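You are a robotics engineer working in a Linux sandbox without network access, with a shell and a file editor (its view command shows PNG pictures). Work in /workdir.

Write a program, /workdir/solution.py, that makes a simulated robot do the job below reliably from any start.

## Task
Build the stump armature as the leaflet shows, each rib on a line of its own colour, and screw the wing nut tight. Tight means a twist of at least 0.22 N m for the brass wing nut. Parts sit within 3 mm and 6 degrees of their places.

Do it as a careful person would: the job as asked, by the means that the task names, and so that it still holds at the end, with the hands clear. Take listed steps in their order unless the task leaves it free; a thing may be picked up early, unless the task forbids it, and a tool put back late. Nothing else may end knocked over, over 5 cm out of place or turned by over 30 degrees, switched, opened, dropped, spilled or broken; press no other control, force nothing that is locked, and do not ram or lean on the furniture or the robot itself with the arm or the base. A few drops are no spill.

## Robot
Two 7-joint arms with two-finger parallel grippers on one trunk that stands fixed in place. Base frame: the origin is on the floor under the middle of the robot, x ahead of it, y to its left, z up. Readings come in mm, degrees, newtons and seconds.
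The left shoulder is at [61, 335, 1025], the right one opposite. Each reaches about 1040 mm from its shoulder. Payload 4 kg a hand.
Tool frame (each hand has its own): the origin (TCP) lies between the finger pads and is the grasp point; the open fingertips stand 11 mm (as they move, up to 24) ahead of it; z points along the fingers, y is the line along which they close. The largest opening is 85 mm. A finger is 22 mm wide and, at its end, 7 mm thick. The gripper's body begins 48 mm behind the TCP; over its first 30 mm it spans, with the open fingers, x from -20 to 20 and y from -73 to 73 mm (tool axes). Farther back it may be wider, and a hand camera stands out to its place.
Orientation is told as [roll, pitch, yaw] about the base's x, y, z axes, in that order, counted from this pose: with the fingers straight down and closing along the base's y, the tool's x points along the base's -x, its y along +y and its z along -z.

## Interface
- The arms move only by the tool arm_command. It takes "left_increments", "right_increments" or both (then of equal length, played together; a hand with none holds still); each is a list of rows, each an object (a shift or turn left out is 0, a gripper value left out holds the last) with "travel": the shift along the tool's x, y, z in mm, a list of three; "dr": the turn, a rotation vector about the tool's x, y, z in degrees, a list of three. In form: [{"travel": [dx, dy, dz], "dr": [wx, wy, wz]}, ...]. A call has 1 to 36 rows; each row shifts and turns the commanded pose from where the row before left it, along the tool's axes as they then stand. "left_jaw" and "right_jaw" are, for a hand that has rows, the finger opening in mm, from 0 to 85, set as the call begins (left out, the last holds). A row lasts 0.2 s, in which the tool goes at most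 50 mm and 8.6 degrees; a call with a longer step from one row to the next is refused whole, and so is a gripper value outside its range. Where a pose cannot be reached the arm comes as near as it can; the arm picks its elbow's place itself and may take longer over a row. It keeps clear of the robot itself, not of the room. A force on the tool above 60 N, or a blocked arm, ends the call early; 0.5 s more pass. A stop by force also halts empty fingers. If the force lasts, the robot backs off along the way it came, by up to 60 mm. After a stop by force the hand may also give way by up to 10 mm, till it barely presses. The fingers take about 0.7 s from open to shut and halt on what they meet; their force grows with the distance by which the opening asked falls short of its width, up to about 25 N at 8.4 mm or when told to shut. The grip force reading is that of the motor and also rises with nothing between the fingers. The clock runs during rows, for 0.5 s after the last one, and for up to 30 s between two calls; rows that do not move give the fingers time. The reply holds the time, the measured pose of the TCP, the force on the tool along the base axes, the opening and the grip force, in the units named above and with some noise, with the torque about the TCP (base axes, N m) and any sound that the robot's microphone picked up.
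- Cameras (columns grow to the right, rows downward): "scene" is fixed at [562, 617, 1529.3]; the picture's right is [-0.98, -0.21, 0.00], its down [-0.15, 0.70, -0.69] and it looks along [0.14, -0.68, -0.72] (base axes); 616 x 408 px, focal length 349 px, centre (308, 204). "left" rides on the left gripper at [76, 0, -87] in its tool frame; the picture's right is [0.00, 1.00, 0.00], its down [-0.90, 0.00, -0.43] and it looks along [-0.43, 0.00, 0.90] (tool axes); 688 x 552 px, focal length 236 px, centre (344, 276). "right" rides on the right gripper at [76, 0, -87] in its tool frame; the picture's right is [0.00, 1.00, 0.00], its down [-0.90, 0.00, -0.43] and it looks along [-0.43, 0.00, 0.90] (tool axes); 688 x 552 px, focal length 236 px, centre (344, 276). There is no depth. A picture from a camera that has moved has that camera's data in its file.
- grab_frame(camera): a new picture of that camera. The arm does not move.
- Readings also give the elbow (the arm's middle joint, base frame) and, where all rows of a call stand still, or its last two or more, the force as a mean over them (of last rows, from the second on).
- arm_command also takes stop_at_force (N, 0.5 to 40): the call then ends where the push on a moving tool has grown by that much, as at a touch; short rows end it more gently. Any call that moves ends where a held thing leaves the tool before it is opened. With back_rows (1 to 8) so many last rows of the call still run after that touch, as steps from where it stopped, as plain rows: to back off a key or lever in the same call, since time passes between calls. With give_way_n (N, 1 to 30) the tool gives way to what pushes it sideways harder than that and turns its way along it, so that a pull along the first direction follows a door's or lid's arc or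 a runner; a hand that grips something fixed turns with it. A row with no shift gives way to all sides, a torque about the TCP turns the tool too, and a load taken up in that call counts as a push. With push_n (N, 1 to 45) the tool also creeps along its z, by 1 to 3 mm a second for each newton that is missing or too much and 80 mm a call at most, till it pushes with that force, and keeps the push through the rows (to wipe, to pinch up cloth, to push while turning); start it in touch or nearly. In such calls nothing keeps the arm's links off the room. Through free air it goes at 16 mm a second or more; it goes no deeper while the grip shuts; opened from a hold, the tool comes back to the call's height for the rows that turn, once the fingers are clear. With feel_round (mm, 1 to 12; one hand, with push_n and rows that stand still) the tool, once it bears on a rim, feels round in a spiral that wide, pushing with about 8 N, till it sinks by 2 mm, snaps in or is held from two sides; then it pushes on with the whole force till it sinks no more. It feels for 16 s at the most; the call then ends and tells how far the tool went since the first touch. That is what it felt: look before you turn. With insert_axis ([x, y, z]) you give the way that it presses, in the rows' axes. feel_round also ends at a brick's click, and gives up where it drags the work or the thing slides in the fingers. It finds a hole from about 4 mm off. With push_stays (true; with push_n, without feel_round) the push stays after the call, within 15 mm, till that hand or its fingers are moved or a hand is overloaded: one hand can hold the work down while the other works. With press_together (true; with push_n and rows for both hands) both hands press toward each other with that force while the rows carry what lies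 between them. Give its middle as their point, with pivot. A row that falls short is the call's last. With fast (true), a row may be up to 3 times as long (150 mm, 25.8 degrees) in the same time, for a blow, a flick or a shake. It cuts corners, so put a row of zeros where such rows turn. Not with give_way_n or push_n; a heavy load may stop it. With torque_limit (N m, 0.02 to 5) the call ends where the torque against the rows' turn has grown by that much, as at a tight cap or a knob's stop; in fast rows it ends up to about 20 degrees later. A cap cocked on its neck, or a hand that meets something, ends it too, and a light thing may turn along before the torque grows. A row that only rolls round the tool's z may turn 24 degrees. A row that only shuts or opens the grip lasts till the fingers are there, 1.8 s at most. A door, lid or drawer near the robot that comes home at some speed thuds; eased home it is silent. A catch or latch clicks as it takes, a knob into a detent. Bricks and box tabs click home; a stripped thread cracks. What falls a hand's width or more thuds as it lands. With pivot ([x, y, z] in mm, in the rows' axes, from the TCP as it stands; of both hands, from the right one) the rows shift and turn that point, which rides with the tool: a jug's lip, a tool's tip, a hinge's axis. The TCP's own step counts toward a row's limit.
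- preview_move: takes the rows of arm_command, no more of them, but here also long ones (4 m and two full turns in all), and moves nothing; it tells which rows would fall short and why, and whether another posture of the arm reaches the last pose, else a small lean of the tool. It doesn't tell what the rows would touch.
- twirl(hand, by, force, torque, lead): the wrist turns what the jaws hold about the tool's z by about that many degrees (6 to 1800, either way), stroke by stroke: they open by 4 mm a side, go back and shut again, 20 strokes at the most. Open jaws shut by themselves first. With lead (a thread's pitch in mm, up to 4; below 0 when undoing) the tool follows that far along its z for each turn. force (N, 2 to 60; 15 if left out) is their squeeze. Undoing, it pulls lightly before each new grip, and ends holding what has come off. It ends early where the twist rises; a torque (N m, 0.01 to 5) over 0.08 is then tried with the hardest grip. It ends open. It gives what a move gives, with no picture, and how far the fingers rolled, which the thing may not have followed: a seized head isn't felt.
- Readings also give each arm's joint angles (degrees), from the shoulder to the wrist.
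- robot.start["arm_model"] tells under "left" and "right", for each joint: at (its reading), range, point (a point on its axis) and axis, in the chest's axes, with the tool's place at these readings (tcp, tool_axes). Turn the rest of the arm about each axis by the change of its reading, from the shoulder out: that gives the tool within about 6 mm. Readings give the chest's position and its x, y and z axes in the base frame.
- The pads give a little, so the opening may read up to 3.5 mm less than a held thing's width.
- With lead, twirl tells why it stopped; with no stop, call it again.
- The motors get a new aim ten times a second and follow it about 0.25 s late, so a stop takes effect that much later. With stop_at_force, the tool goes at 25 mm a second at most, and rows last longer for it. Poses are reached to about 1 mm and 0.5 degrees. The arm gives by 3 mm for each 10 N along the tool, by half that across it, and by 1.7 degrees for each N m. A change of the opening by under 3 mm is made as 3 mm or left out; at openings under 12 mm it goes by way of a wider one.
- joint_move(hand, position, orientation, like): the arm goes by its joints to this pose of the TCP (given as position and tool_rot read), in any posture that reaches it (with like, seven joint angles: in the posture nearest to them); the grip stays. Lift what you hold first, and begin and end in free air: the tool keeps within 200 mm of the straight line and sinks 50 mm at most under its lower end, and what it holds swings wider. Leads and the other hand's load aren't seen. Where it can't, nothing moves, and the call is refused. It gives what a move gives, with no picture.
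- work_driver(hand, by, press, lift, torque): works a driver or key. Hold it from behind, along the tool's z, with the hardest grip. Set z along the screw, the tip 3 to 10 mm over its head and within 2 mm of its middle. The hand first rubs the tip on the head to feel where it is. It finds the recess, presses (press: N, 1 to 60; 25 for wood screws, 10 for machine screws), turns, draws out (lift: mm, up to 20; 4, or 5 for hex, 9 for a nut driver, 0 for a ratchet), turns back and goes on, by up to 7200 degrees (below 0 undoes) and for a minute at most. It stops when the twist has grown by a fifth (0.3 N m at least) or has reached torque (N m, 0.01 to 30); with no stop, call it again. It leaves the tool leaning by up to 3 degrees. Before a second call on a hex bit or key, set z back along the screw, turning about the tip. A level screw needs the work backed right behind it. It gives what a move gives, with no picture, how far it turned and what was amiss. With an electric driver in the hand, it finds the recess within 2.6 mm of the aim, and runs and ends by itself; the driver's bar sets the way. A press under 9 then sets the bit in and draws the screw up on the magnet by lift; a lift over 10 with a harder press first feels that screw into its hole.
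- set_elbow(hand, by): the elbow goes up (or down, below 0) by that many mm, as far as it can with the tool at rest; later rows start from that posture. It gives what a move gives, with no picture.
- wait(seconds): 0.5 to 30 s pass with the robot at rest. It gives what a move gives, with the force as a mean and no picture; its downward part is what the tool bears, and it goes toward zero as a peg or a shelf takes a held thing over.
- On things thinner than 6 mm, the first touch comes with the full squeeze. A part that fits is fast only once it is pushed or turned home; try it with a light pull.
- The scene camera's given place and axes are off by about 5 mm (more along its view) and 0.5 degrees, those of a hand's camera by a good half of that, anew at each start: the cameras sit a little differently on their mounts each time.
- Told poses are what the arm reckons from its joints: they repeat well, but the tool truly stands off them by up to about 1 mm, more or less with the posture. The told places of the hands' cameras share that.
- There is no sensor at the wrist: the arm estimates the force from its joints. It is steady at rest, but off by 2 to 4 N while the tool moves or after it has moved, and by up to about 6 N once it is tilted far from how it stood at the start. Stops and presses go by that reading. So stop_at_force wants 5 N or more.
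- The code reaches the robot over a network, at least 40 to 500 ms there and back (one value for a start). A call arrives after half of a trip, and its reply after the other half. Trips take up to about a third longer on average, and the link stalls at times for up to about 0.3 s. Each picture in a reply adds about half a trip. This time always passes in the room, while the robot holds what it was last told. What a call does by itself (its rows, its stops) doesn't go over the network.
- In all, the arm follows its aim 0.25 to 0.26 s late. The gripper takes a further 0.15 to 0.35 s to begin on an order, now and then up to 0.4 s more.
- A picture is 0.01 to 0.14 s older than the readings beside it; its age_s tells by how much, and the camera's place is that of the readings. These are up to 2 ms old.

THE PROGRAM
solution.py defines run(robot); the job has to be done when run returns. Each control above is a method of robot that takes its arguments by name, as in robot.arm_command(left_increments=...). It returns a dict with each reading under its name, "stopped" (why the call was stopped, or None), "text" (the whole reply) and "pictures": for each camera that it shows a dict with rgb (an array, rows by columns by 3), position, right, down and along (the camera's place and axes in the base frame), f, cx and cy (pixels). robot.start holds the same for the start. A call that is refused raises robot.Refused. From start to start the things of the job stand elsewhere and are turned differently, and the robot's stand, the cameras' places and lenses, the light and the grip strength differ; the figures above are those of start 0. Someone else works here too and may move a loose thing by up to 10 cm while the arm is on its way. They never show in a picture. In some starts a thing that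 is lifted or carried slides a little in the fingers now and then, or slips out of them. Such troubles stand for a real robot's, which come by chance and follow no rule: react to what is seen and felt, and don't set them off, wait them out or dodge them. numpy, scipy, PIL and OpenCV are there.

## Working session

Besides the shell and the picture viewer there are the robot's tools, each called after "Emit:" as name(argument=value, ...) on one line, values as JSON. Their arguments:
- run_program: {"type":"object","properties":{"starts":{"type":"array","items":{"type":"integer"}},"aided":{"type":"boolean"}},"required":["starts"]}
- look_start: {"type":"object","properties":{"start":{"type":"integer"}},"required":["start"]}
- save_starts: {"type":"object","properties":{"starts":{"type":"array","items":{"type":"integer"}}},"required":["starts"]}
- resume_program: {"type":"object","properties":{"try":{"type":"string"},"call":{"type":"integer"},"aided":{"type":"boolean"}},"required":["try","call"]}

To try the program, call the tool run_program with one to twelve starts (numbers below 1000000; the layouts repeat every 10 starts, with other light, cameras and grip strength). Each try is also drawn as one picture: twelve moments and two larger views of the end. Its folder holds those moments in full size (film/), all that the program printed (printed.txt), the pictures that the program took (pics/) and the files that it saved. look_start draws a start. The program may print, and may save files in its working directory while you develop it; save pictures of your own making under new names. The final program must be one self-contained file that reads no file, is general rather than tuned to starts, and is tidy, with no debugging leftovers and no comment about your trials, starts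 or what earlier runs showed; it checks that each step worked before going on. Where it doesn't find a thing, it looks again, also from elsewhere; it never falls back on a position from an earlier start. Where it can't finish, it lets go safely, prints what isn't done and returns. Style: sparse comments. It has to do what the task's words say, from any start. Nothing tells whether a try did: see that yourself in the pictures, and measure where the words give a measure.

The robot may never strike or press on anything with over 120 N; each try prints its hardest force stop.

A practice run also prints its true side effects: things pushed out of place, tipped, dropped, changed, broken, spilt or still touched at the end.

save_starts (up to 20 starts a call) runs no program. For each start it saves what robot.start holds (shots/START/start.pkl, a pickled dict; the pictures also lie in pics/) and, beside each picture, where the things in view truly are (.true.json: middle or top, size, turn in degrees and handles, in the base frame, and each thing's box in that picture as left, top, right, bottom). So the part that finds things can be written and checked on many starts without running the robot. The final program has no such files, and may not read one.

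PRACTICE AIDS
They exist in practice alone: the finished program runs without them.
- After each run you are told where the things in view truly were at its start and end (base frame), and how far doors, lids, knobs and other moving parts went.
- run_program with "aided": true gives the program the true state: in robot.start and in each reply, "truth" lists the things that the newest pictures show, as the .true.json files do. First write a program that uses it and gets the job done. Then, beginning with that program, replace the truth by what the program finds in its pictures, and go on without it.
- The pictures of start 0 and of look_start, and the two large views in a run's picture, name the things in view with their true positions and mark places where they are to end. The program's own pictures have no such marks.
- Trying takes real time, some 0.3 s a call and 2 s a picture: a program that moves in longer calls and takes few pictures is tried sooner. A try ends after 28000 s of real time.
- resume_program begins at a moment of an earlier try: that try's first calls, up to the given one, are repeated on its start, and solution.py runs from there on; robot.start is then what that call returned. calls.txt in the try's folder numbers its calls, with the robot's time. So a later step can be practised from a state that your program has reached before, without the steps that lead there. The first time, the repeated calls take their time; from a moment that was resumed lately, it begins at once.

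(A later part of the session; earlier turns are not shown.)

View /workdir/v/a.png

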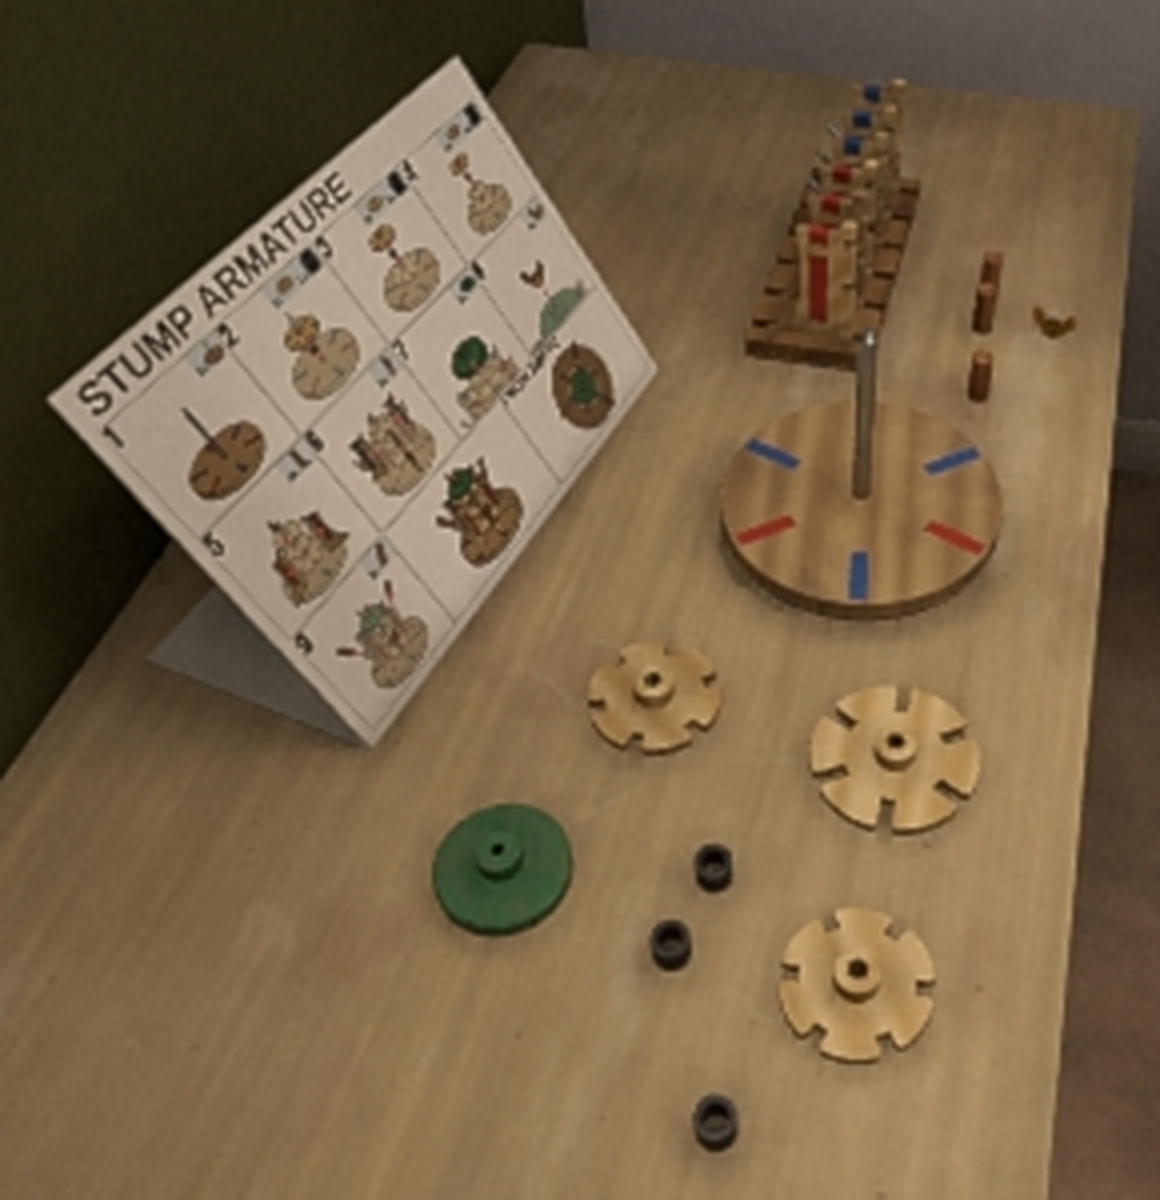

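View /workdir/v/b.png

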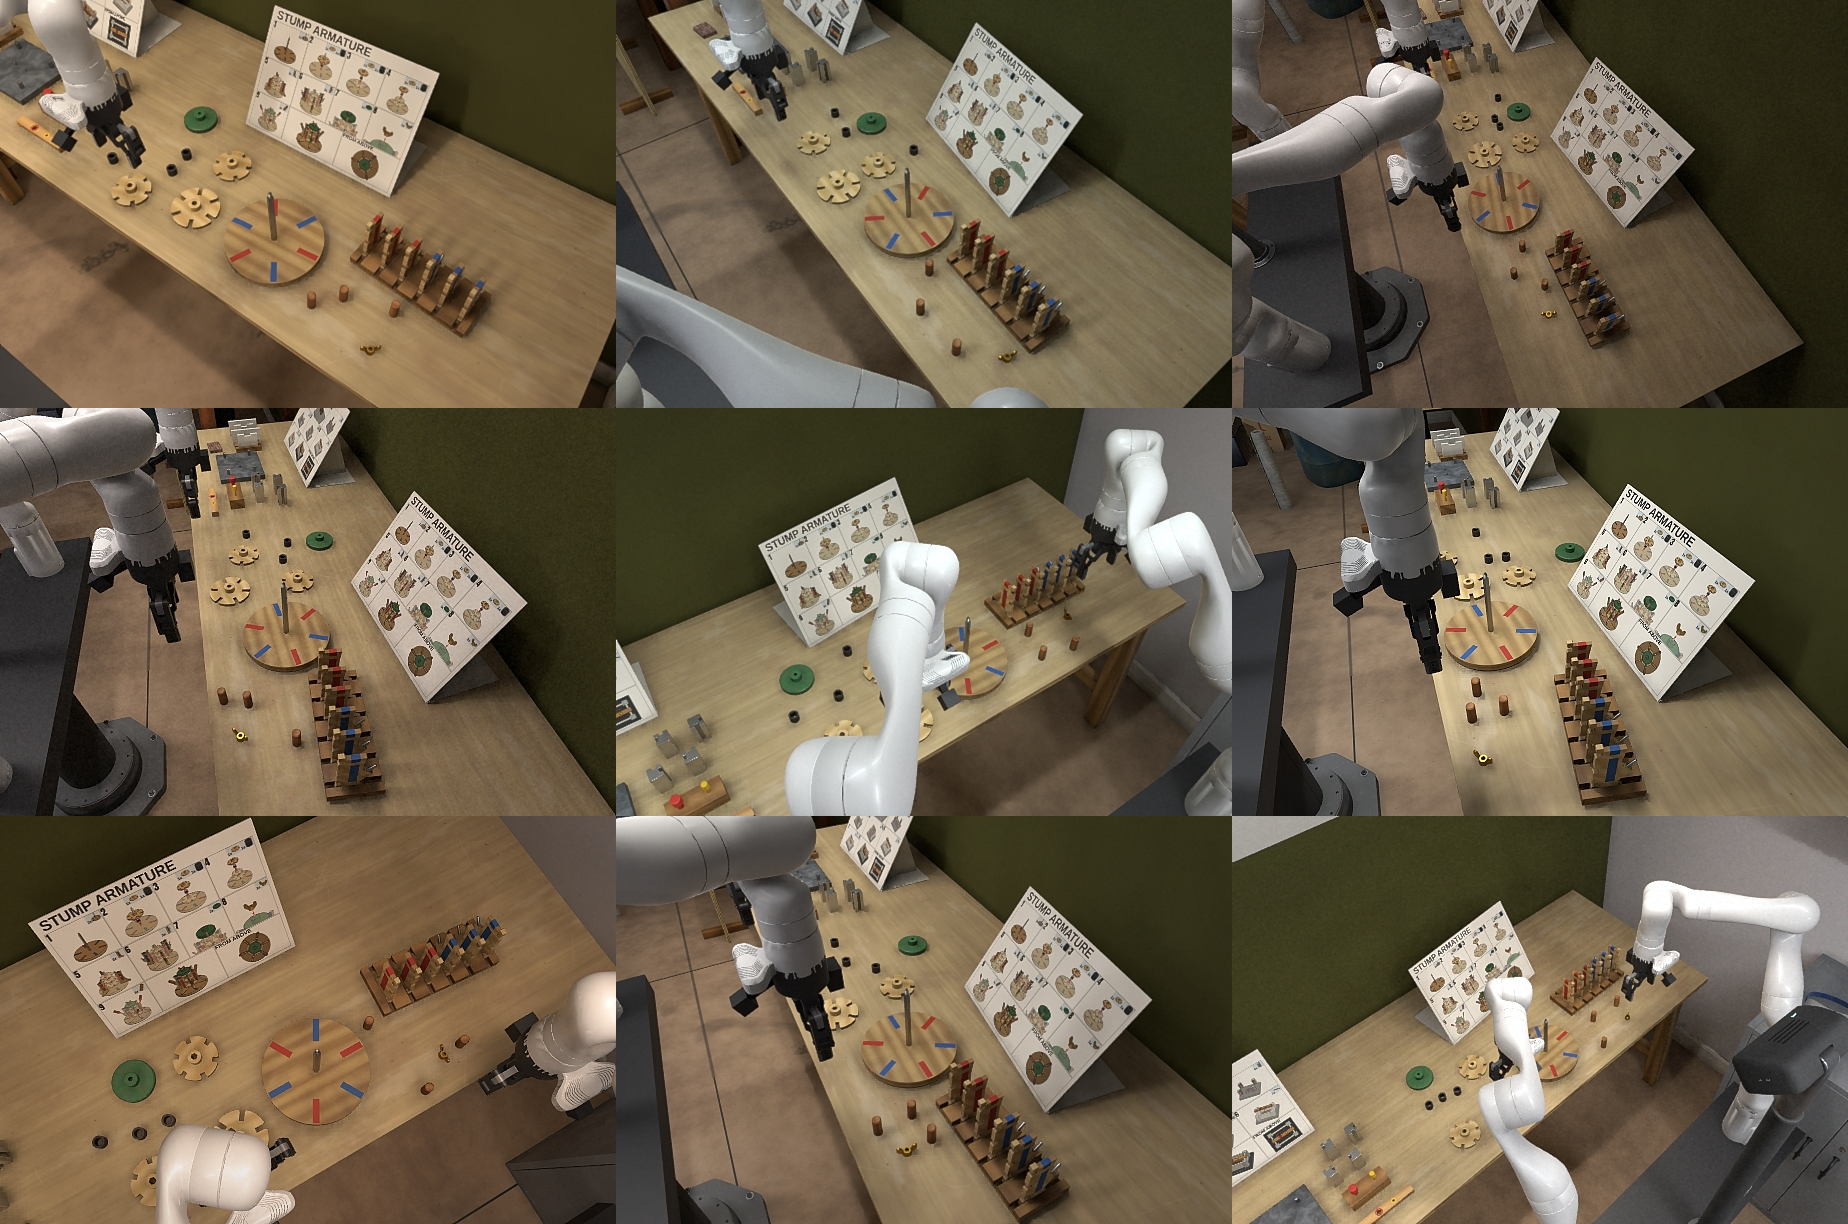

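```bash
cd /workdir; cat > geo.py <<'E'
import numpy as np, json, pickle
from PIL import Image
def cam(path):
    c=json.load(open(path.replace('.png','.json')))
    for k in ('position','right','down','along'): c[k]=np.array(c[k],float)
    c['rgb']=np.array(Image.open(path).convert('RGB'))
    return c
def ray(c,u,v):
    d=c['along']+c['right']*(u-c['cx'])/c['f']+c['down']*(v-c['cy'])/c['f']
    return d/np.linalg.norm(d)
def onz(c,u,v,z):
    d=ray(c,u,v); return c['position']+d*(z-c['position'][2])/d[2]
def proj(c,P):
    q=np.asarray(P,float)-c['position']
    w=q@c['along']
    return np.stack([c['cx']+c['f']*(q@c['right'])/w,c['cy']+c['f']*(q@c['down'])/w],-1)
def tri(obs):
    A=np.zeros((3,3));b=np.zeros(3)
    for c,u,v in obs:
        d=ray(c,u,v);M=np.eye(3)-np.outer(d,d);A+=M;b+=M@c['position']
    return np.linalg.solve(A,b)
E
python3 - <<'E'
import sys; sys.path.insert(0,'/workdir')
from geo import *
c=cam('/workdir/shots/0/pics/000_scene.png')
f=lambda x,y:(110+x/4,80+y/4)
for p in [(372,745),(657,370),(148,660)]:
    print(onz(c,*f(*p),740))
for z in (900,950,1000):
  for p in [(48,398),(458,55)]:
    print(z,onz(c,*f(*p),z))
c=cam('/workdir/shots/7/pics/000_scene.png')
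for p in [(113,1037-816),(295,945-816)]: print(onz(c,*p,740))
for z in (900,950,1000):
  for p in [(28,922-816),(250,818-816)]:
    print(z,onz(c,*p,z))
E
```

```text
[946.90899195 157.14226621 740.        ]
[ 863.97446985 -251.7236137   740.        ]
[1130.97111757  123.20049129  740.        ]
900 [1195.818408     36.50588306  900.        ]
900 [1096.16738539 -455.98555463  900.        ]
950 [1145.4594053    82.62809162  950.        ]
950 [1053.72599135 -370.73324614  950.        ]
1000 [1095.1004026   128.75030018 1000.        ]
1000 [1011.28459731 -285.48093765 1000.        ]
[921.26675374 228.96257486 740.        ]
[ 915.25302919 -194.57256372  740.        ]
900 [1137.56665615  245.68334473  900.        ]
900 [1132.37051265 -218.47803995  900.        ]
950 [1102.64137364  233.64078564  950.        ]
950 [1097.72188564 -205.8075022   950.        ]
1000 [1067.71609113  221.59822656 1000.        ]
1000 [1063.07325862 -193.13696445 1000.        ]
```

```bash
cd /workdir; cat > lib0.py <<'E'
import numpy as np
from scipy.spatial.transform import Rotation as Rot
R0=np.diag([-1.,1,-1])
def rpy(r=0,p=0,y=0): return Rot.from_euler('xyz',[r,p,y],degrees=True).as_matrix()@R0
CAM=np.array([76.,0,-87])
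class Arm:
    def __init__(s,robot,side):
        s.r=robot;s.side=side;s.take(robot.start)
    def take(s,rep):
        s.rep=rep
        s.p=np.array(rep[s.side+'_position'],float);s.R=rpy(*rep[s.side+'_tool_rot'])
        s.F=np.array(rep[s.side+'_wrist_force']);s.w=rep[s.side+'_gripper_width']
    def rows(s,p,R,step=40,turn=8,p0=None,Ra=None,nmin=1):
        p0=s.p if p0 is None else p0; Ra=s.R if Ra is None else Ra
        rv=Rot.from_matrix(Ra.T@R).as_rotvec(degrees=True)
        n=int(max(nmin,np.ceil(np.linalg.norm(p-p0)/step),np.ceil(np.linalg.norm(rv)/turn)))
        out=[];Rc=Ra
        for i in range(n):
            out.append({'travel':(Rc.T@(p-p0)/n).tolist(),'dr':(rv/n).tolist()})
            Rc=Rc@Rot.from_rotvec(rv/n,degrees=True).as_matrix()
        return out
    def go(s,p,R=None,jaw=None,step=40,turn=8,nmin=1,**kw):
        p=np.array(p,float);R=s.R if R is None else R
        rows=s.rows(p,R,step,turn,nmin=nmin)
        for i in range(0,len(rows),36):
            a={s.side+'_increments':rows[i:i+36]}
            if jaw is not None:a[s.side+'_jaw']=jaw
            s.take(s.r.arm_command(**a,**kw))
        print(s.side,'go',p.round(1),'->',s.p,s.rep[s.side+'_tool_rot'],'F',s.F,'w',s.w,s.rep['stopped'],s.rep[s.side+'_joint angles'],list(s.rep.get('pictures',{})))
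        return s.rep
    def pic(s,c=None):
        return s.r.grab_frame(camera=c or s.side)
E
cat lib0.py > solution.py; cat >> solution.py <<'E'
def run(robot):
    L=Arm(robot,'left');Rr=Arm(robot,'right')
    print([ (t['name'],t['centre']) for t in robot.start.get('truth',[])][:3])
    Rr.go([450,-450,1080],rpy())
    print(Rr.rep['text']); print(Rr.rep.keys())
    R=rpy(0,-35,0)
    L.go([600,120,1100],R)
    n=np.array([-0.866,0,0.5]);up=np.array([0.5,0,0.866]);c=np.array([992,15,868.])
    for a,b in [(130,100),(15,100),(-100,100),(-100,30),(15,30),(130,30),(130,-35),(15,-35),(-100,-35)]:
        cp=c+np.array([0,a,0])+up*b+n*150
        L.go(cp-R@CAM,R)
        r=L.pic()
    print(r.keys(), r['text'])
    L.go([700,150,1100],R)
E
```

```text
(no output)
```

Emit:
run_program(starts=[7], aided=true)

```text
start 7: the program ran to its end; ended at 28 s after 21 calls; force stops 0; side effects: none; picture: runs/002_start7/film.png
truly, at the start (base frame, mm): armature base middle [661.0, -98.0, 834.0], turned -90.0 degrees; large slotted disc middle [618.0, 97.0, 752.0], turned -92.0 degrees; spacer tube middle [717.0, 202.0, 750.0], turned -108.0 degrees; small slotted disc middle [628.0, 275.0, 752.0], turned -71.0 degrees; spacer tube middle [723.0, 263.0, 750.0], turned -87.0 degrees; small slotted disc middle [804.0, 101.0, 752.0], turned -63.0 degrees; spacer tube middle [745.0, 336.0, 750.0], turned -103.0 degrees; red root rib middle [748.0, -303.0, 811.0], turned -4.0 degrees; blue branch rib middle [735.0, -440.0, 811.0], turned -4.0 degrees; red root rib middle [744.0, -349.0, 811.0], turned -4.0 degrees; blue branch rib middle [732.0, -486.0, 811.0], turned -4.0 degrees; red root rib middle [741.0, -395.0, 811.0], turned -4.0 degrees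; blue branch rib middle [728.0, -532.0, 811.0], turned -4.0 degrees; branch stub middle [520.0, -269.0, 762.0], turned -118.0 degrees; branch stub middle [692.0, -238.0, 762.0], turned -92.0 degrees; branch stub middle [565.0, -383.0, 762.0], turned -91.0 degrees
truly, at the end (base frame, mm): armature base middle [661.0, -98.0, 834.0], turned -90.0 degrees; large slotted disc middle [618.0, 97.0, 752.0], turned -92.0 degrees; spacer tube middle [717.0, 202.0, 750.0], turned -108.0 degrees; small slotted disc middle [628.0, 275.0, 752.0], turned -71.0 degrees; spacer tube middle [723.0, 263.0, 750.0], turned -87.0 degrees; small slotted disc middle [804.0, 101.0, 752.0], turned -63.0 degrees; spacer tube middle [745.0, 336.0, 750.0], turned -103.0 degrees; red root rib middle [748.0, -303.0, 811.0], turned -4.0 degrees; blue branch rib middle [735.0, -440.0, 811.0], turned -4.0 degrees; red root rib middle [744.0, -349.0, 811.0], turned -4.0 degrees; blue branch rib middle [732.0, -486.0, 811.0], turned -4.0 degrees; red root rib middle [741.0, -395.0, 811.0], turned -4.0 degrees; blue branch rib middle [728.0, -532.0, 811.0], turned -4.0 degrees; branch stub middle [520.0, -269.0, 762.0], turned -118.0 degrees; branch stub middle [692.0, -238.0, 762.0], turned -92.0 degrees; branch stub middle [565.0, -383.0, 762.0], turned -91.0 degrees
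.13, -0.02]
right_gripper_width: 85.1
right_finger_force: 0.0
right_joint angles: [30.9, 22.1, 70.9, 86.4, -21.0, 86.3, -139.9]
right_elbow: [206.0, -253.9, 1412.2]
right joints allow a turn about the tool's z of: [70.0, -340.0]
chest position: [0.1, 0.0, 1024.8]
chest axes: [[1.0, 0.0, 0.0], [0.0, 1.0, 0.0], [0.0, 0.0, 1.0]]
dict_keys(['stopped', 'text', 't', 'left_position', 'left_tool_rot', 'left_wrist_force', 'left_torque', 'left_gripper_width', 'left_finger_force', 'left_joint angles', 'left_elbow', 'right_position', 'right_tool_rot', 'right_wrist_force', 'right_torque', 'right_gripper_width', 'right_finger_force', 'right_joint angles', 'right_elbow', "right joints allow a turn about the tool's z of", 'chest position', 'chest axes', 'truth', 'pictures'])
left go [ 600.  120. 1100.] -> [ 599.9  121.1 1099.4] [0.0, -34.6, 0.1] F [-2.   0.3  2. ] w 85.1 None [10.5, 17.9, -26.4, 87.3, 34.6, 51.2, 130.1] []
left go [1024.3  145.  1001.9] -> [ 899.3  136.5 1031.9] [-0.2, -35.4, 0.0] F [-2.2 -0.7  1.9] w 85.1 None [15.6, 68.6, -25.3, 3.0, 34.7, 74.7, 163.4] []
left go [1024.3   30.  1001.9] -> [ 900.9  135.6 1031.4] [-0.2, -35.6, -0.1] F [-2.  -1.3  2.9] w 85.1 None [16.0, 69.4, -25.2, 1.1, 34.7, 75.2, 164.0] []
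left go [1024.3  -85.  1001.9] -> [ 901.6  131.7 1030.5] [-0.3, -35.9, 0.0] F [-0.8 -0.8  3.2] w 85.1 None [16.3, 69.6, -25.1, 1.2, 34.7, 74.8, 163.6] []
left go [989.3 -85.  941.3] -> [ 902.5  126.6 1027.9] [-0.4, -36.1, 0.1] F [-1.   1.   3.5] w 85.1 None [16.7, 69.8, -24.9, 1.2, 34.8, 74.4, 163.1] []
left go [989.3  30.  941.3] -> [ 904.   124.8 1025.1] [-0.5, -36.3, 0.1] F [-1.1 -1.2  3. ] w 85.1 None [16.8, 70.1, -24.8, 1.2, 34.8, 74.0, 163.0] []
left go [989.3 145.  941.3] -> [ 909.1  127.2 1017.2] [-0.6, -36.5, 0.1] F [-2.2 -1.3  1.3] w 85.1 None [16.5, 70.8, -24.8, 1.2, 34.6, 73.0, 163.2] []
left go [956.8 145.  885. ] -> [930.6 136.3 950.7] [-0.2, -36.4, 0.0] F [-2.3 -0.8  1.3] w 85.1 None [15.4, 75.6, -14.7, 2.0, 24.5, 67.4, 163.3] []
left go [956.8  30.  885. ] -> [931.3 128.3 945. ] [-0.4, -36.5, 0.0] F [-1.  -1.9  2.5] w 85.1 None [16.0, 76.5, -14.6, 1.2, 24.5, 67.2, 162.9] []
left go [956.8 -85.  885. ] -> [930.6 116.7 940.9] [-0.6, -36.8, 0.0] F [-1.5 -1.4  1.5] w 85.1 None [16.8, 76.9, -14.2, 1.2, 24.6, 66.6, 162.0] []
dict_keys(['stopped', 'text', 'taken', 'truth', 'pictures']) taken
left go [ 700.  150. 1100.] -> [ 699.8  150.2 1100. ] [0.3, -35.2, -0.5] F [ 0.4 -0.8  1.4] w 85.1 None [12.4, 27.0, -14.7, 72.6, 26.2, 50.6, 145.5] []
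```

```bash
cd /workdir; ls runs/002_start7 runs/002_start7/pics; head -40 runs/002_start7/printed.txt; cat runs/002_start7/calls.txt | head -30
```

```text
runs/002_start7:
calls.txt
film
film.png
pics
printed.txt
solution.py

runs/002_start7/pics:
000_left.json
000_left.png
000_right.json
000_right.png
000_scene.json
000_scene.png
005_left.json
005_left.png
007_left.json
007_left.png
009_left.json
009_left.png
012_left.json
012_left.png
014_left.json
014_left.png
016_left.json
016_left.png
019_left.json
019_left.png
021_left.json
021_left.png
023_left.json
023_left.png
[('armature base', [661.0, -98.0, 834.0]), ('large slotted disc', [618.0, 97.0, 752.0]), ('spacer tube', [717.0, 202.0, 750.0])]
right go [ 450. -450. 1080.] -> [ 450.1 -449.9 1080. ] [0.1, 0.0, 0.1] F [ 0.3 -1.7 -2.6] w 85.1 None [30.9, 22.1, 70.9, 86.4, -21.0, 86.3, -139.9] []
t: 1.6
left_position: [535.9, 90.7, 1000.2]
left_tool_rot: [0.0, 0.0, 0.0]
left_wrist_force: [0.0, -0.1, 0.3]
left_torque: [0.05, -0.01, 0.0]
left_gripper_width: 85.1
left_finger_force: 0.1
left_joint angles: [10.3, 36.0, -30.9, 69.5, 17.9, 79.1, 140.4]
left_elbow: [302.1, 292.9, 1367.1]
right_position: [450.1, -449.9, 1080.0]
right_tool_rot: [0.1, 0.0, 0.1]
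right_wrist_force: [0.3, -1.7, -2.6]
right_torque: [0.33, 0.13, -0.02]
right_gripper_width: 85.1
right_finger_force: 0.0
right_joint angles: [30.9, 22.1, 70.9, 86.4, -21.0, 86.3, -139.9]
right_elbow: [206.0, -253.9, 1412.2]
right joints allow a turn about the tool's z of: [70.0, -340.0]
chest position: [0.1, 0.0, 1024.8]
chest axes: [[1.0, 0.0, 0.0], [0.0, 1.0, 0.0], [0.0, 0.0, 1.0]]
dict_keys(['stopped', 'text', 't', 'left_position', 'left_tool_rot', 'left_wrist_force', 'left_torque', 'left_gripper_width', 'left_finger_force', 'left_joint angles', 'left_elbow', 'right_position', 'right_tool_rot', 'right_wrist_force', 'right_torque', 'right_gripper_width', 'right_finger_force', 'right_joint angles', 'right_elbow', "right joints allow a turn about the tool's z of", 'chest position', 'chest axes', 'truth', 'pictures'])
left go [ 600.  120. 1100.] -> [ 599.9  121.1 1099.4] [0.0, -34.6, 0.1] F [-2.   0.3  2. ] w 85.1 None [10.5, 17.9, -26.4, 87.3, 34.6, 51.2, 130.1] []
left go [1024.3  145.  1001.9] -> [ 899.3  136.5 1031.9] [-0.2, -35.4, 0.0] F [-2.2 -0.7  1.9] w 85.1 None [15.6, 68.6, -25.3, 3.0, 34.7, 74.7, 163.4] []
left go [1024.3   30.  1001.9] -> [ 900.9  135.6 1031.4] [-0.2, -35.6, -0.1] F [-2.  -1.3  2.9] w 85.1 None [16.0, 69.4, -25.2, 1.1, 34.7, 75.2, 164.0] []
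left go [1024.3  -85.  1001.9] -> [ 901.6  131.7 1030.5] [-0.3, -35.9, 0.0] F [-0.8 -0.8  3.2] w 85.1 None [16.3, 69.6, -25.1, 1.2, 34.7, 74.8, 163.6] []
left go [989.3 -85.  941.3] -> [ 902.5  126.6 1027.9] [-0.4, -36.1, 0.1] F [-1.   1.   3.5] w 85.1 None [16.7, 69.8, -24.9, 1.2, 34.8, 74.4, 163.1] []
left go [989.3  30.  941.3] -> [ 904.   124.8 1025.1] [-0.5, -36.3, 0.1] F [-1.1 -1.2  3. ] w 85.1 None [16.8, 70.1, -24.8, 1.2, 34.8, 74.0, 163.0] []
left go [989.3 145.  941.3] -> [ 909.1  127.2 1017.2] [-0.6, -36.5, 0.1] F [-2.2 -1.3  1.3] w 85.1 None [16.5, 70.8, -24.8, 1.2, 34.6, 73.0, 163.2] []
left go [956.8 145.  885. ] -> [930.6 136.3 950.7] [-0.2, -36.4, 0.0] F [-2.3 -0.8  1.3] w 85.1 None [15.4, 75.6, -14.7, 2.0, 24.5, 67.4, 163.3] []
left go [956.8  30.  885. ] -> [931.3 128.3 945. ] [-0.4, -36.5, 0.0] F [-1.  -1.9  2.5] w 85.1 None [16.0, 76.5, -14.6, 1.2, 24.5, 67.2, 162.9] []
left go [956.8 -85.  885. ] -> [930.6 116.7 940.9] [-0.6, -36.8, 0.0] F [-1.5 -1.4  1.5] w 85.1 None [16.8, 76.9, -14.2, 1.2, 24.6, 66.6, 162.0] []
dict_keys(['stopped', 'text', 'taken', 'truth', 'pictures']) taken
left go [ 700.  150. 1100.] -> [ 699.8  150.2 1100. ] [0.3, -35.2, -0.5] F [ 0.4 -0.8  1.4] w 85.1 None [12.4, 27.0, -14.7, 72.6, 26.2, 50.6, 145.5] []
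1 1.6 s arm_command
2 3.5 s arm_command
3 6.7 s arm_command
4 7.0 s grab_frame
5 8.4 s arm_command
6 8.8 s grab_frame
7 10.4 s arm_command
8 10.9 s grab_frame
9 12.3 s arm_command
10 12.8 s grab_frame
11 14.4 s arm_command
12 14.9 s grab_frame
13 16.4 s arm_command
14 16.8 s grab_frame
15 20.0 s arm_command
16 20.4 s grab_frame
17 22.1 s arm_command
18 22.5 s grab_frame
19 24.3 s arm_command
20 24.7 s grab_frame
21 28.0 s arm_command
```

```bash
cd /workdir; python3 -c "
from PIL import Image
for n,o in (('005','a'),('021','b')):
    Image.open(f'runs/002_start7/pics/{n}_left.png').rotate(180).resize((1376,1104),Image.LANCZOS).save(f'v/{o}.png')
"
```

```text
(no output)
```

View /workdir/v/a.png

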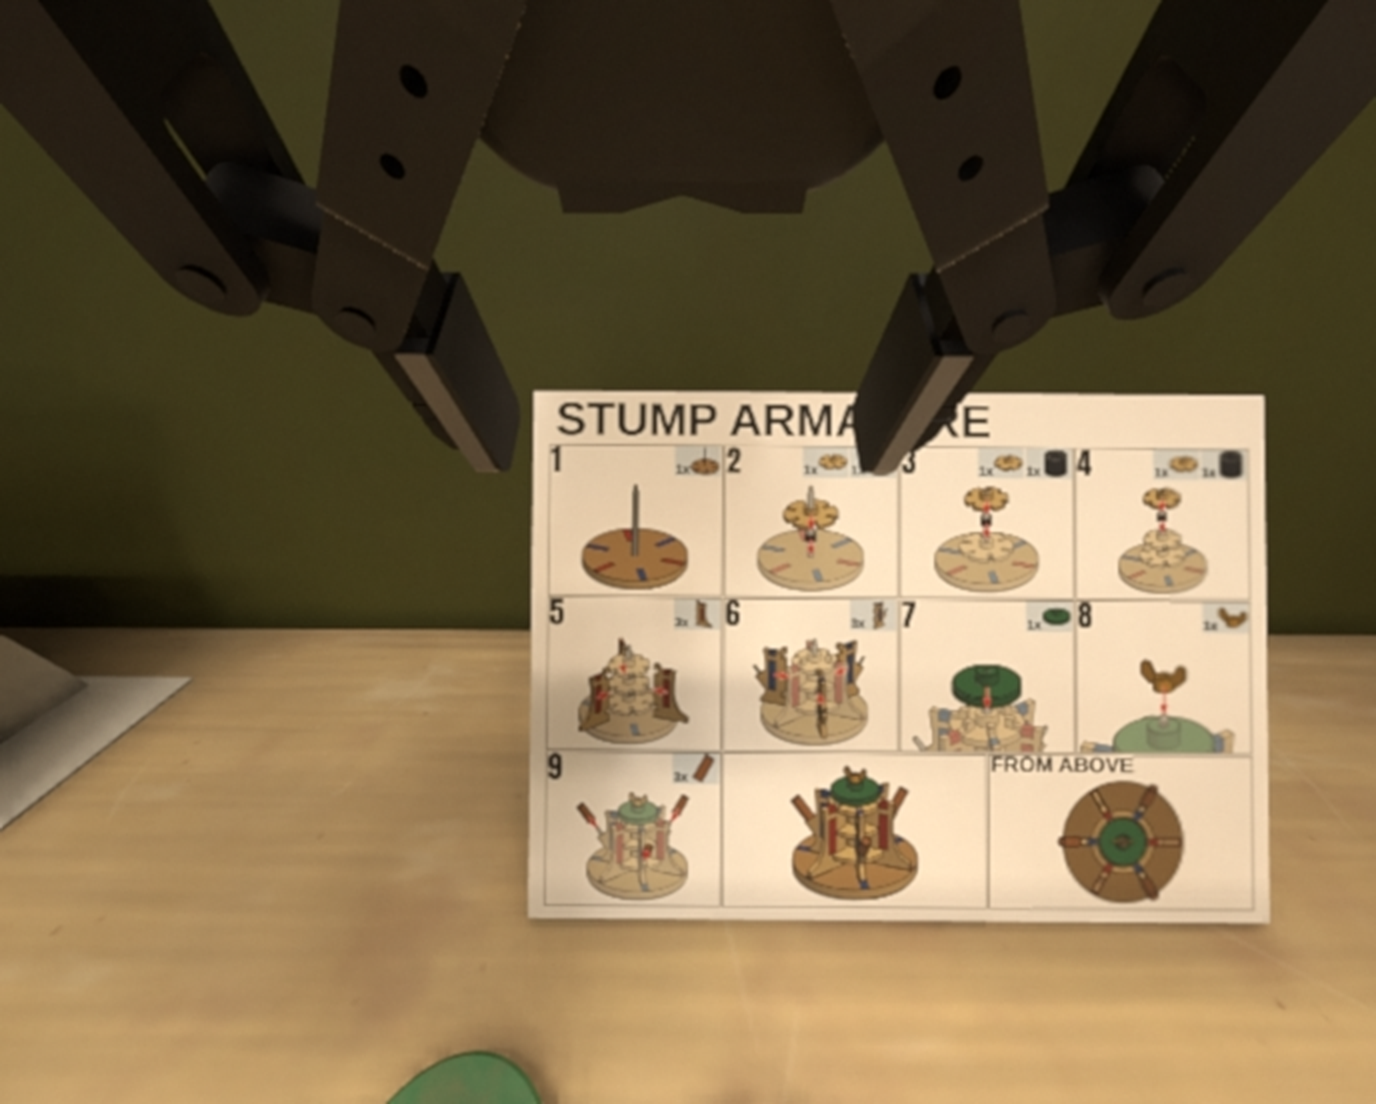

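View /workdir/v/b.png

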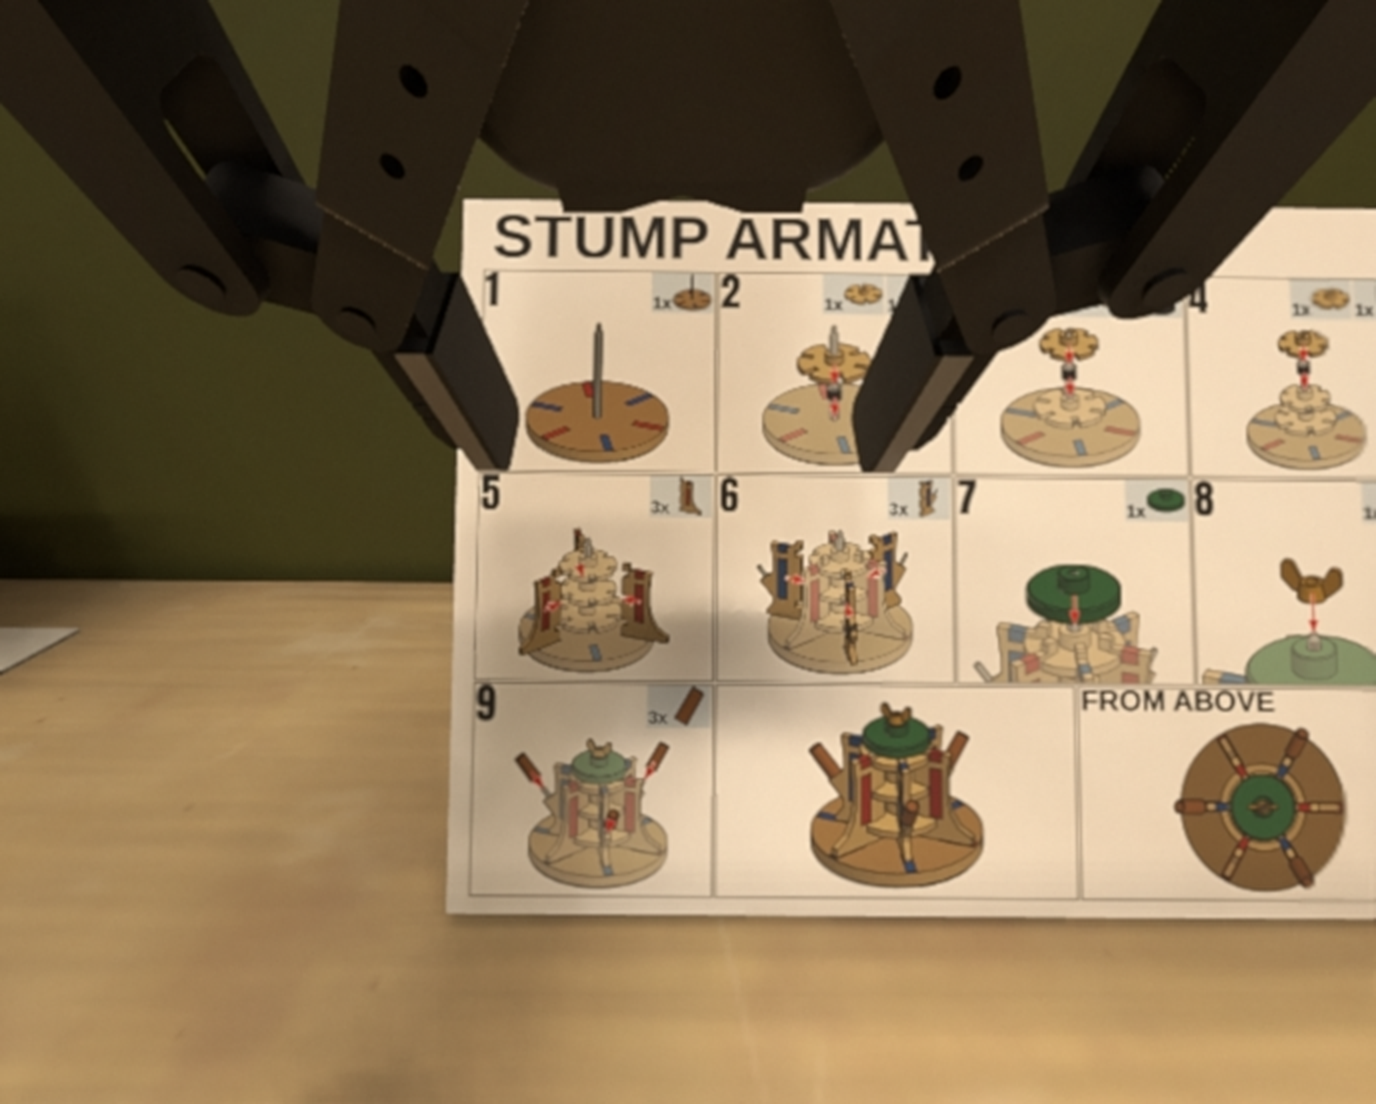

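```bash
cd /workdir; cat >> lib0.py <<'E'
def look_R(along,side):
    # tool orientation whose camera looks along `along`, picture's right = side
    a=np.array(along,float);a/=np.linalg.norm(a)
    y=np.array(side,float);y-=a*(y@a);y/=np.linalg.norm(y)
    d=np.cross(a,y)
    C=np.array([[0,1,0],[-0.903,0,-0.43],[-0.43,0,0.903]]).T
    M=np.array([y,d,a]).T@C.T
    return Rot.from_matrix(M).as_matrix()
E
cat lib0.py > solution.py; cat >> solution.py <<'E'
def run(robot):
    L=Arm(robot,'left');Rr=Arm(robot,'right')
    print(robot.start['truth'][0])
    Rr.go([450,-500,1080],rpy())
    L.go([600,220,1100],rpy(0,0,90))
    L.go([600,220,1100],rpy(0,0,170))
    n=np.array([-0.866,0,0.5]);up=np.array([0.5,0,0.866]);c=np.array([992,15,868.])
    R=look_R(-n+np.array([0,0,-0.2]),[0,-1,0])
    print(R)
    L.go([750,220,1100],R)
    for a,b in [(130,20),(20,20),(-90,20),(-90,-40),(20,-40),(130,-40)]:
        cp=c+np.array([0,a,0])+up*b+n*150
        L.go(cp-R@CAM+[0,0,30],R)
        r=L.pic()
    L.go([750,220,1100],R)
    L.go([600,220,1100],rpy(0,0,170))
    L.go([600,220,1100],rpy(0,0,80))
    L.go([600,220,1000],rpy(0,0,0))
    for x,y in [(618,97),(717,232),(628,275),(804,101),(835,245)]:
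        L.go([x+20,y,830],rpy());L.pic()
    L.go([600,220,1000],rpy(0,0,0))
    L.go([690,-98,980],rpy(0,0,0));L.pic()
    L.go([737,-98,970],rpy(0,0,0));L.pic()
    L.go([600,-98,970],rpy(0,-30,0))
    L.go([620,-98,940],rpy(0,-50,0));L.pic()
    L.go([600,-60,860],rpy(0,-50,0));L.pic()
    L.go([560,220,1000],rpy(0,0,0))
    Rr.go([560,-320,850],rpy());Rr.pic()
    Rr.go([600,-320,1000],rpy())
    Rr.go([760,-420,940],rpy());Rr.pic()
    Rr.go([730,-600,950],rpy(0,0,60))
    R=rpy(0,-35,90)
    Rr.go([730,-590,930],R);Rr.pic()
    Rr.go([730,-570,900],R);Rr.pic()
    R=rpy(0,-55,90)
    Rr.go([730,-560,900],R);Rr.pic()
    Rr.go([730,-600,1000],R)
E
```

```text
(no output)
```

Emit:
run_program(starts=[7], aided=true)

```text
start 7: the program ran to its end; ended at 90 s after 54 calls; force stops 0; side effects: none; picture: runs/003_start7/film.png
truly, at the start (base frame, mm): armature base middle [661.0, -98.0, 834.0], turned -90.0 degrees; large slotted disc middle [618.0, 97.0, 752.0], turned -92.0 degrees; spacer tube middle [717.0, 202.0, 750.0], turned -108.0 degrees; small slotted disc middle [628.0, 275.0, 752.0], turned -71.0 degrees; spacer tube middle [723.0, 263.0, 750.0], turned -87.0 degrees; small slotted disc middle [804.0, 101.0, 752.0], turned -63.0 degrees; spacer tube middle [745.0, 336.0, 750.0], turned -103.0 degrees; red root rib middle [748.0, -303.0, 811.0], turned -4.0 degrees; blue branch rib middle [735.0, -440.0, 811.0], turned -4.0 degrees; red root rib middle [744.0, -349.0, 811.0], turned -4.0 degrees; blue branch rib middle [732.0, -486.0, 811.0], turned -4.0 degrees; red root rib middle [741.0, -395.0, 811.0], turned -4.0 degrees; blue branch rib middle [728.0, -532.0, 811.0], turned -4.0 degrees; branch stub middle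 [520.0, -269.0, 762.0], turned -118.0 degrees; branch stub middle [692.0, -238.0, 762.0], turned -92.0 degrees; branch stub middle [565.0, -383.0, 762.0], turned -91.0 degrees
truly, at the end (base frame, mm): armature base middle [661.0, -98.0, 834.0], turned -90.0 degrees; large slotted disc middle [618.0, 97.0, 752.0], turned -92.0 degrees; spacer tube middle [717.0, 202.0, 750.0], turned -108.0 degrees; small slotted disc middle [628.0, 275.0, 752.0], turned -71.0 degrees; spacer tube middle [723.0, 263.0, 750.0], turned -87.0 degrees; small slotted disc middle [804.0, 101.0, 752.0], turned -63.0 degrees; spacer tube middle [745.0, 336.0, 750.0], turned -103.0 degrees; red root rib middle [748.0, -303.0, 811.0], turned -4.0 degrees; blue branch rib middle [735.0, -440.0, 811.0], turned -4.0 degrees; red root rib middle [744.0, -349.0, 811.0], turned -4.0 degrees; blue branch rib middle [732.0, -486.0, 811.0], turned -4.0 degrees; red root rib middle [741.0, -395.0, 811.0], turned -4.0 degrees; blue branch rib middle [728.0, -532.0, 811.0], turned -4.0 degrees; branch stub middle [520.0, -269.0, 762.0], turned -118.0 degrees; branch stub middle [692.0, -238.0, 762.0], turned -92.0 degrees; branch stub middle [565.0, -383.0, 762.0], turned -91.0 degrees
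.4, -0.2] F [-3.9  1.8  1. ] w 85.1 None [13.0, 80.2, -31.9, 3.4, 31.8, 96.5, 165.4] []
left go [855. 245. 830.] -> [769.2 162.3 830.2] [0.0, -0.5, -0.2] F [-3.6 -0.6  2.1] w 85.1 None [13.1, 81.1, -31.8, 1.2, 31.8, 97.4, 166.5] []
left go [ 600.  220. 1000.] -> [600.  218.7 999.5] [-0.1, -0.1, 0.3] F [-2.   0.   0.3] w 85.1 None [-6.9, 40.2, -38.2, 64.9, 23.7, 82.1, 152.2] []
left go [690. -98. 980.] -> [660.6   1.1 985.1] [-0.1, -0.2, 0.3] F [-1.3  0.2  1.8] w 85.1 None [28.0, 67.8, -30.4, 3.2, 29.8, 109.2, 150.0] []
left go [737. -98. 970.] -> [ 6.618e+02 -5.000e-01  9.843e+02] [-0.3, -0.4, -0.2] F [-1.6  2.1  0.9] w 85.1 None [28.5, 68.6, -30.2, 1.2, 29.9, 109.9, 151.0] []
left go [600. -98. 970.] -> [600.6 -97.8 969.1] [-0.2, -29.9, 0.2] F [-0.9 -0.4  2.5] w 85.1 None [37.3, 43.5, -21.4, 66.9, 44.9, 58.8, 109.3] []
left go [620. -98. 940.] -> [619.8 -98.7 940.5] [0.4, -50.2, -0.5] F [-0.3 -2.   1.1] w 85.1 None [54.2, 43.2, 2.1, 84.7, 68.7, 39.7, 76.1] []
left go [600. -60. 860.] -> [600.3 -59.8 860.1] [-0.4, -50.0, 0.2] F [ 0.3 -2.   2.3] w 85.1 None [58.4, 47.0, 10.2, 97.1, 85.9, 30.7, 50.7] []
left go [ 560.  220. 1000.] -> [ 557.3  217.9 1002.2] [0.0, -0.1, 0.2] F [-0.8 -0.2  1.8] w 85.1 None [-17.4, 41.1, -59.3, 74.3, 34.7, 83.0, 140.8] []
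right go [ 560. -320.  850.] -> [ 559.5 -319.9  848.6] [-0.1, 0.1, 0.1] F [ 0.2  1.2 -1. ] w 85.1 None [32.8, 47.4, 55.1, 93.2, -42.6, 62.8, -145.7] []
right go [ 600. -320. 1000.] -> [ 599.5 -320.6 1001.3] [-0.1, 0.0, 0.0] F [ 0.1  1.1 -2. ] w 85.1 None [30.0, 42.1, 60.1, 70.0, -35.6, 86.6, -155.3] []
right go [ 760. -420.  940.] -> [ 754.4 -417.7  940.7] [0.0, 0.0, 0.0] F [-0.3  1.7 -1.1] w 85.1 None [-6.2, 70.8, 49.0, 2.2, -48.4, 107.7, -172.0] []
right go [ 730. -600.  950.] -> [ 741.9 -495.9  944. ] [-0.3, -0.5, 26.0] F [-1.4  1.1 -1.4] w 85.1 None [-12.7, 70.7, 60.0, 1.6, -59.5, 107.9, -139.9] []
right go [ 730. -590.  930.] -> [ 735.4 -534.5  938.4] [4.5, -14.4, 51.0] F [-0.2 -0.3 -0.7] w 85.1 None [-22.3, 71.9, 54.0, 2.0, -69.3, 107.0, -109.0] []
right go [ 730. -570.  900.] -> [ 733.8 -537.2  933.6] [4.5, -16.8, 54.8] F [-0.9  1.4 -1.1] w 85.1 None [-23.5, 72.5, 54.7, 2.1, -72.3, 107.1, -104.5] []
right go [ 730. -560.  900.] -> [ 732.  -538.8  930.2] [4.8, -19.8, 57.2] F [-0.8  0.7 -1.2] w 85.1 None [-24.8, 73.2, 55.2, 2.3, -75.8, 107.2, -101.2] []
right go [ 730. -600. 1000.] -> [ 731.1 -539.8  932.7] [4.7, -20.8, 57.7] F [ 0.7  0.2 -1.4] w 85.1 None [-25.5, 73.2, 54.6, 2.0, -76.3, 107.4, -100.7] []
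```

```bash
cd /workdir; head -30 runs/003_start7/printed.txt | cut -c1-220; ls runs/003_start7/pics/*.png
cat > mont.py <<'E'
import sys,glob
from PIL import Image,ImageDraw
def mont(files,out,cols=3,scale=1.0,crop=None):
    ims=[Image.open(f).convert('RGB') for f in files]
    if crop: ims=[i.crop(crop) for i in ims]
    w,h=int(max(i.width for i in ims)*scale),int(max(i.height for i in ims)*scale)
    W=Image.new('RGB',(w*cols,h*((len(ims)+cols-1)//cols)))
    for k,(i,f) in enumerate(zip(ims,files)):
        i=i.resize((int(i.width*scale),int(i.height*scale)),Image.LANCZOS)
        ImageDraw.Draw(i).text((3,3),f.split('/')[-1],fill=(255,255,0))
        W.paste(i,(w*(k%cols),h*(k//cols)))
    W.save(out)
if __name__=='__main__':
    a=sys.argv
    crop=None if a[4]=='-' else tuple(int(x) for x in a[4].split(','))
    mont(a[5:],a[1],int(a[2]),float(a[3]),crop)
E
python3 mont.py v/a.png 4 0.6 - $(ls runs/003_start7/pics/*.png | tail -n +4)
```

```text
{'name': 'armature base', 'centre': [661.0, -98.0, 834.0], 'size': [216.0, 216.0, 189.0], 'yaw': -90.0, 'tilt': 0, 'foot_top_z': [740.0, 929.0]}
right go [ 450. -500. 1080.] -> [ 450.4 -499.9 1080. ] [0.1, 0.0, 0.1] F [ 1.4  0.3 -2.7] w 85.1 None [20.7, 24.5, 68.6, 83.2, -22.9, 87.7, -132.8] []
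left go [ 600.  220. 1100.] -> [ 599.9  220.6 1099.4] [0.2, 0.1, 90.3] F [-1.1  1.3  0.2] w 85.1 None [6.8, 35.3, -10.5, 48.0, 5.9, 97.4, 75.0] []
left go [ 600.  220. 1100.] -> [ 600.1  219.4 1100. ] [-0.1, 0.2, 169.8] F [-0.3  0.4 -0.3] w 85.1 None [13.7, 34.4, 5.2, 48.7, -2.9, 96.8, 0.5] []
[[ 0.23320356  0.          0.97242794]
 [ 0.         -1.          0.        ]
 [ 0.97242794  0.         -0.23320356]]
left go [ 750.  220. 1100.] -> [ 749.6  219.9 1101. ] [1.1, 76.3, -179.1] F [-0.6  0.2  0.8] w 85.1 None [51.1, 33.7, 52.1, 111.3, 5.0, -29.6, -30.8] []
left go [939.  145.  896.1] -> [940.9 146.6 896. ] [-0.5, 76.6, 179.4] F [-1.5 -1.   0. ] w 85.1 None [39.3, 74.8, 49.0, 69.7, -13.0, -22.2, -38.3] []
left go [939.   35.  896.1] -> [938.2  34.7 895.4] [-0.6, 76.5, 179.6] F [-0.1 -1.8  0.3] w 85.1 None [49.3, 83.4, 64.4, 57.3, -31.4, -4.9, -37.4] []
left go [939.  -75.  896.1] -> [941.  -71.4 904.1] [0.5, 76.8, -178.8] F [ 0.8 -1.6  0.3] w 85.1 None [49.8, 94.0, 93.4, 32.5, -39.1, 21.3, -58.3] []
left go [909.  -75.  844.2] -> [936.4 -66.7 905.5] [5.1, 77.8, -174.1] F [ 1.2 -1.7  0.7] w 85.1 stopped in row 2 (left hand): the arm was blocked; the commanded pose is now the measured one [51.5, 94.2, 92.4, 36.8, -39.
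left go [909.   35.  844.2] -> [909.2  35.2 844.3] [-0.3, 77.0, 179.7] F [-1.8 -1.1  0.5] w 85.1 None [53.4, 88.3, 65.8, 63.8, -32.6, -10.7, -42.3] []
left go [909.  145.  844.2] -> [908.  144.4 844.7] [0.5, 76.4, -179.5] F [ 0.1 -2.1  0.2] w 85.1 None [44.0, 80.1, 52.5, 76.0, -16.4, -27.9, -43.0] []
left go [ 750.  220. 1100.] -> [ 750.3  220.  1100.3] [0.4, 76.3, -179.5] F [ 1.4 -1.6 -0.5] w 85.1 None [54.3, 36.1, 57.5, 111.2, 9.0, -29.7, -37.5] []
left go [ 600.  220. 1100.] -> [ 600.   220.3 1100.7] [0.0, 0.1, 170.0] F [-1.2  1.1  1.8] w 85.1 None [8.7, 34.8, -6.2, 48.2, 3.6, 97.0, -3.3] []
left go [ 600.  220. 1100.] -> [ 601.3  220.2 1098.2] [0.1, 0.0, 79.9] F [-3.1  0.2  0.8] w 85.1 None [1.7, 36.8, -23.9, 47.5, 14.1, 98.0, 80.9] []
left go [ 600.  220. 1000.] -> [ 599.1  219.4 1000.3] [0.2, 0.1, 0.0] F [-2.   0.4  0.7] w 85.1 None [-7.8, 40.8, -40.7, 64.6, 25.5, 83.1, 151.4] []
left go [638.  97. 830.] -> [638.6  96.4 830.9] [0.1, 0.0, 0.2] F [-1.6  1.   1.8] w 85.1 None [7.6, 58.6, -35.0, 60.4, 31.5, 69.5, 140.1] []
left go [737. 232. 830.] -> [737.3 233.3 829.1] [-0.3, 0.1, 0.1] F [-2.6 -0.6  0.6] w 85.1 None [-1.2, 67.6, -34.6, 38.1, 31.9, 80.2, 160.2] []
left go [648. 275. 830.] -> [648.3 273.2 830.1] [0.1, 0.0, -0.3] F [-1.8  0.8  0.8] w 85.1 None [-11.3, 54.8, -35.8, 70.0, 32.0, 64.8, 154.1] []
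left go [824. 101. 830.] -> [767. 158. 831.] [0.0, -0.4, -0.2] F [-3.9  1.8  1. ] w 85.1 None [13.0, 80.2, -31.9, 3.4, 31.8, 96.5, 165.4] []
left go [855. 245. 830.] -> [769.2 162.3 830.2] [0.0, -0.5, -0.2] F [-3.6 -0.6  2.1] w 85.1 None [13.1, 81.1, -31.8, 1.2, 31.8, 97.4, 166.5] []
left go [ 600.  220. 1000.] -> [600.  218.7 999.5] [-0.1, -0.1, 0.3] F [-2.   0.   0.3] w 85.1 None [-6.9, 40.2, -38.2, 64.9, 23.7, 82.1, 152.2] []
left go [690. -98. 980.] -> [660.6   1.1 985.1] [-0.1, -0.2, 0.3] F [-1.3  0.2  1.8] w 85.1 None [28.0, 67.8, -30.4, 3.2, 29.8, 109.2, 150.0] []
left go [737. -98. 970.] -> [ 6.618e+02 -5.000e-01  9.843e+02] [-0.3, -0.4, -0.2] F [-1.6  2.1  0.9] w 85.1 None [28.5, 68.6, -30.2, 1.2, 29.9, 109.9, 151.0] []
left go [600. -98. 970.] -> [600.6 -97.8 969.1] [-0.2, -29.9, 0.2] F [-0.9 -0.4  2.5] w 85.1 None [37.3, 43.5, -21.4, 66.9, 44.9, 58.8, 109.3] []
left go [620. -98. 940.] -> [619.8 -98.7 940.5] [0.4, -50.2, -0.5] F [-0.3 -2.   1.1] w 85.1 None [54.2, 43.2, 2.1, 84.7, 68.7, 39.7, 76.1] []
left go [600. -60. 860.] -> [600.3 -59.8 860.1] [-0.4, -50.0, 0.2] F [ 0.3 -2.   2.3] w 85.1 None [58.4, 47.0, 10.2, 97.1, 85.9, 30.7, 50.7] []
left go [ 560.  220. 1000.] -> [ 557.3  217.9 1002.2] [0.0, -0.1, 0.2] F [-0.8 -0.2  1.8] w 85.1 None [-17.4, 41.1, -59.3, 74.3, 34.7, 83.0, 140.8] []
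runs/003_start7/pics/000_left.png
runs/003_start7/pics/000_right.png
runs/003_start7/pics/000_scene.png
runs/003_start7/pics/008_left.png
runs/003_start7/pics/010_left.png
runs/003_start7/pics/013_left.png
runs/003_start7/pics/015_left.png
runs/003_start7/pics/018_left.png
runs/003_start7/pics/020_left.png
runs/003_start7/pics/029_left.png
runs/003_start7/pics/031_left.png
runs/003_start7/pics/034_left.png
runs/003_start7/pics/036_left.png
runs/003_start7/pics/039_left.png
runs/003_start7/pics/043_left.png
runs/003_start7/pics/045_left.png
runs/003_start7/pics/049_left.png
runs/003_start7/pics/051_left.png
runs/003_start7/pics/055_right.png
runs/003_start7/pics/059_right.png
runs/003_start7/pics/063_right.png
runs/003_start7/pics/065_right.png
runs/003_start7/pics/067_right.png
```

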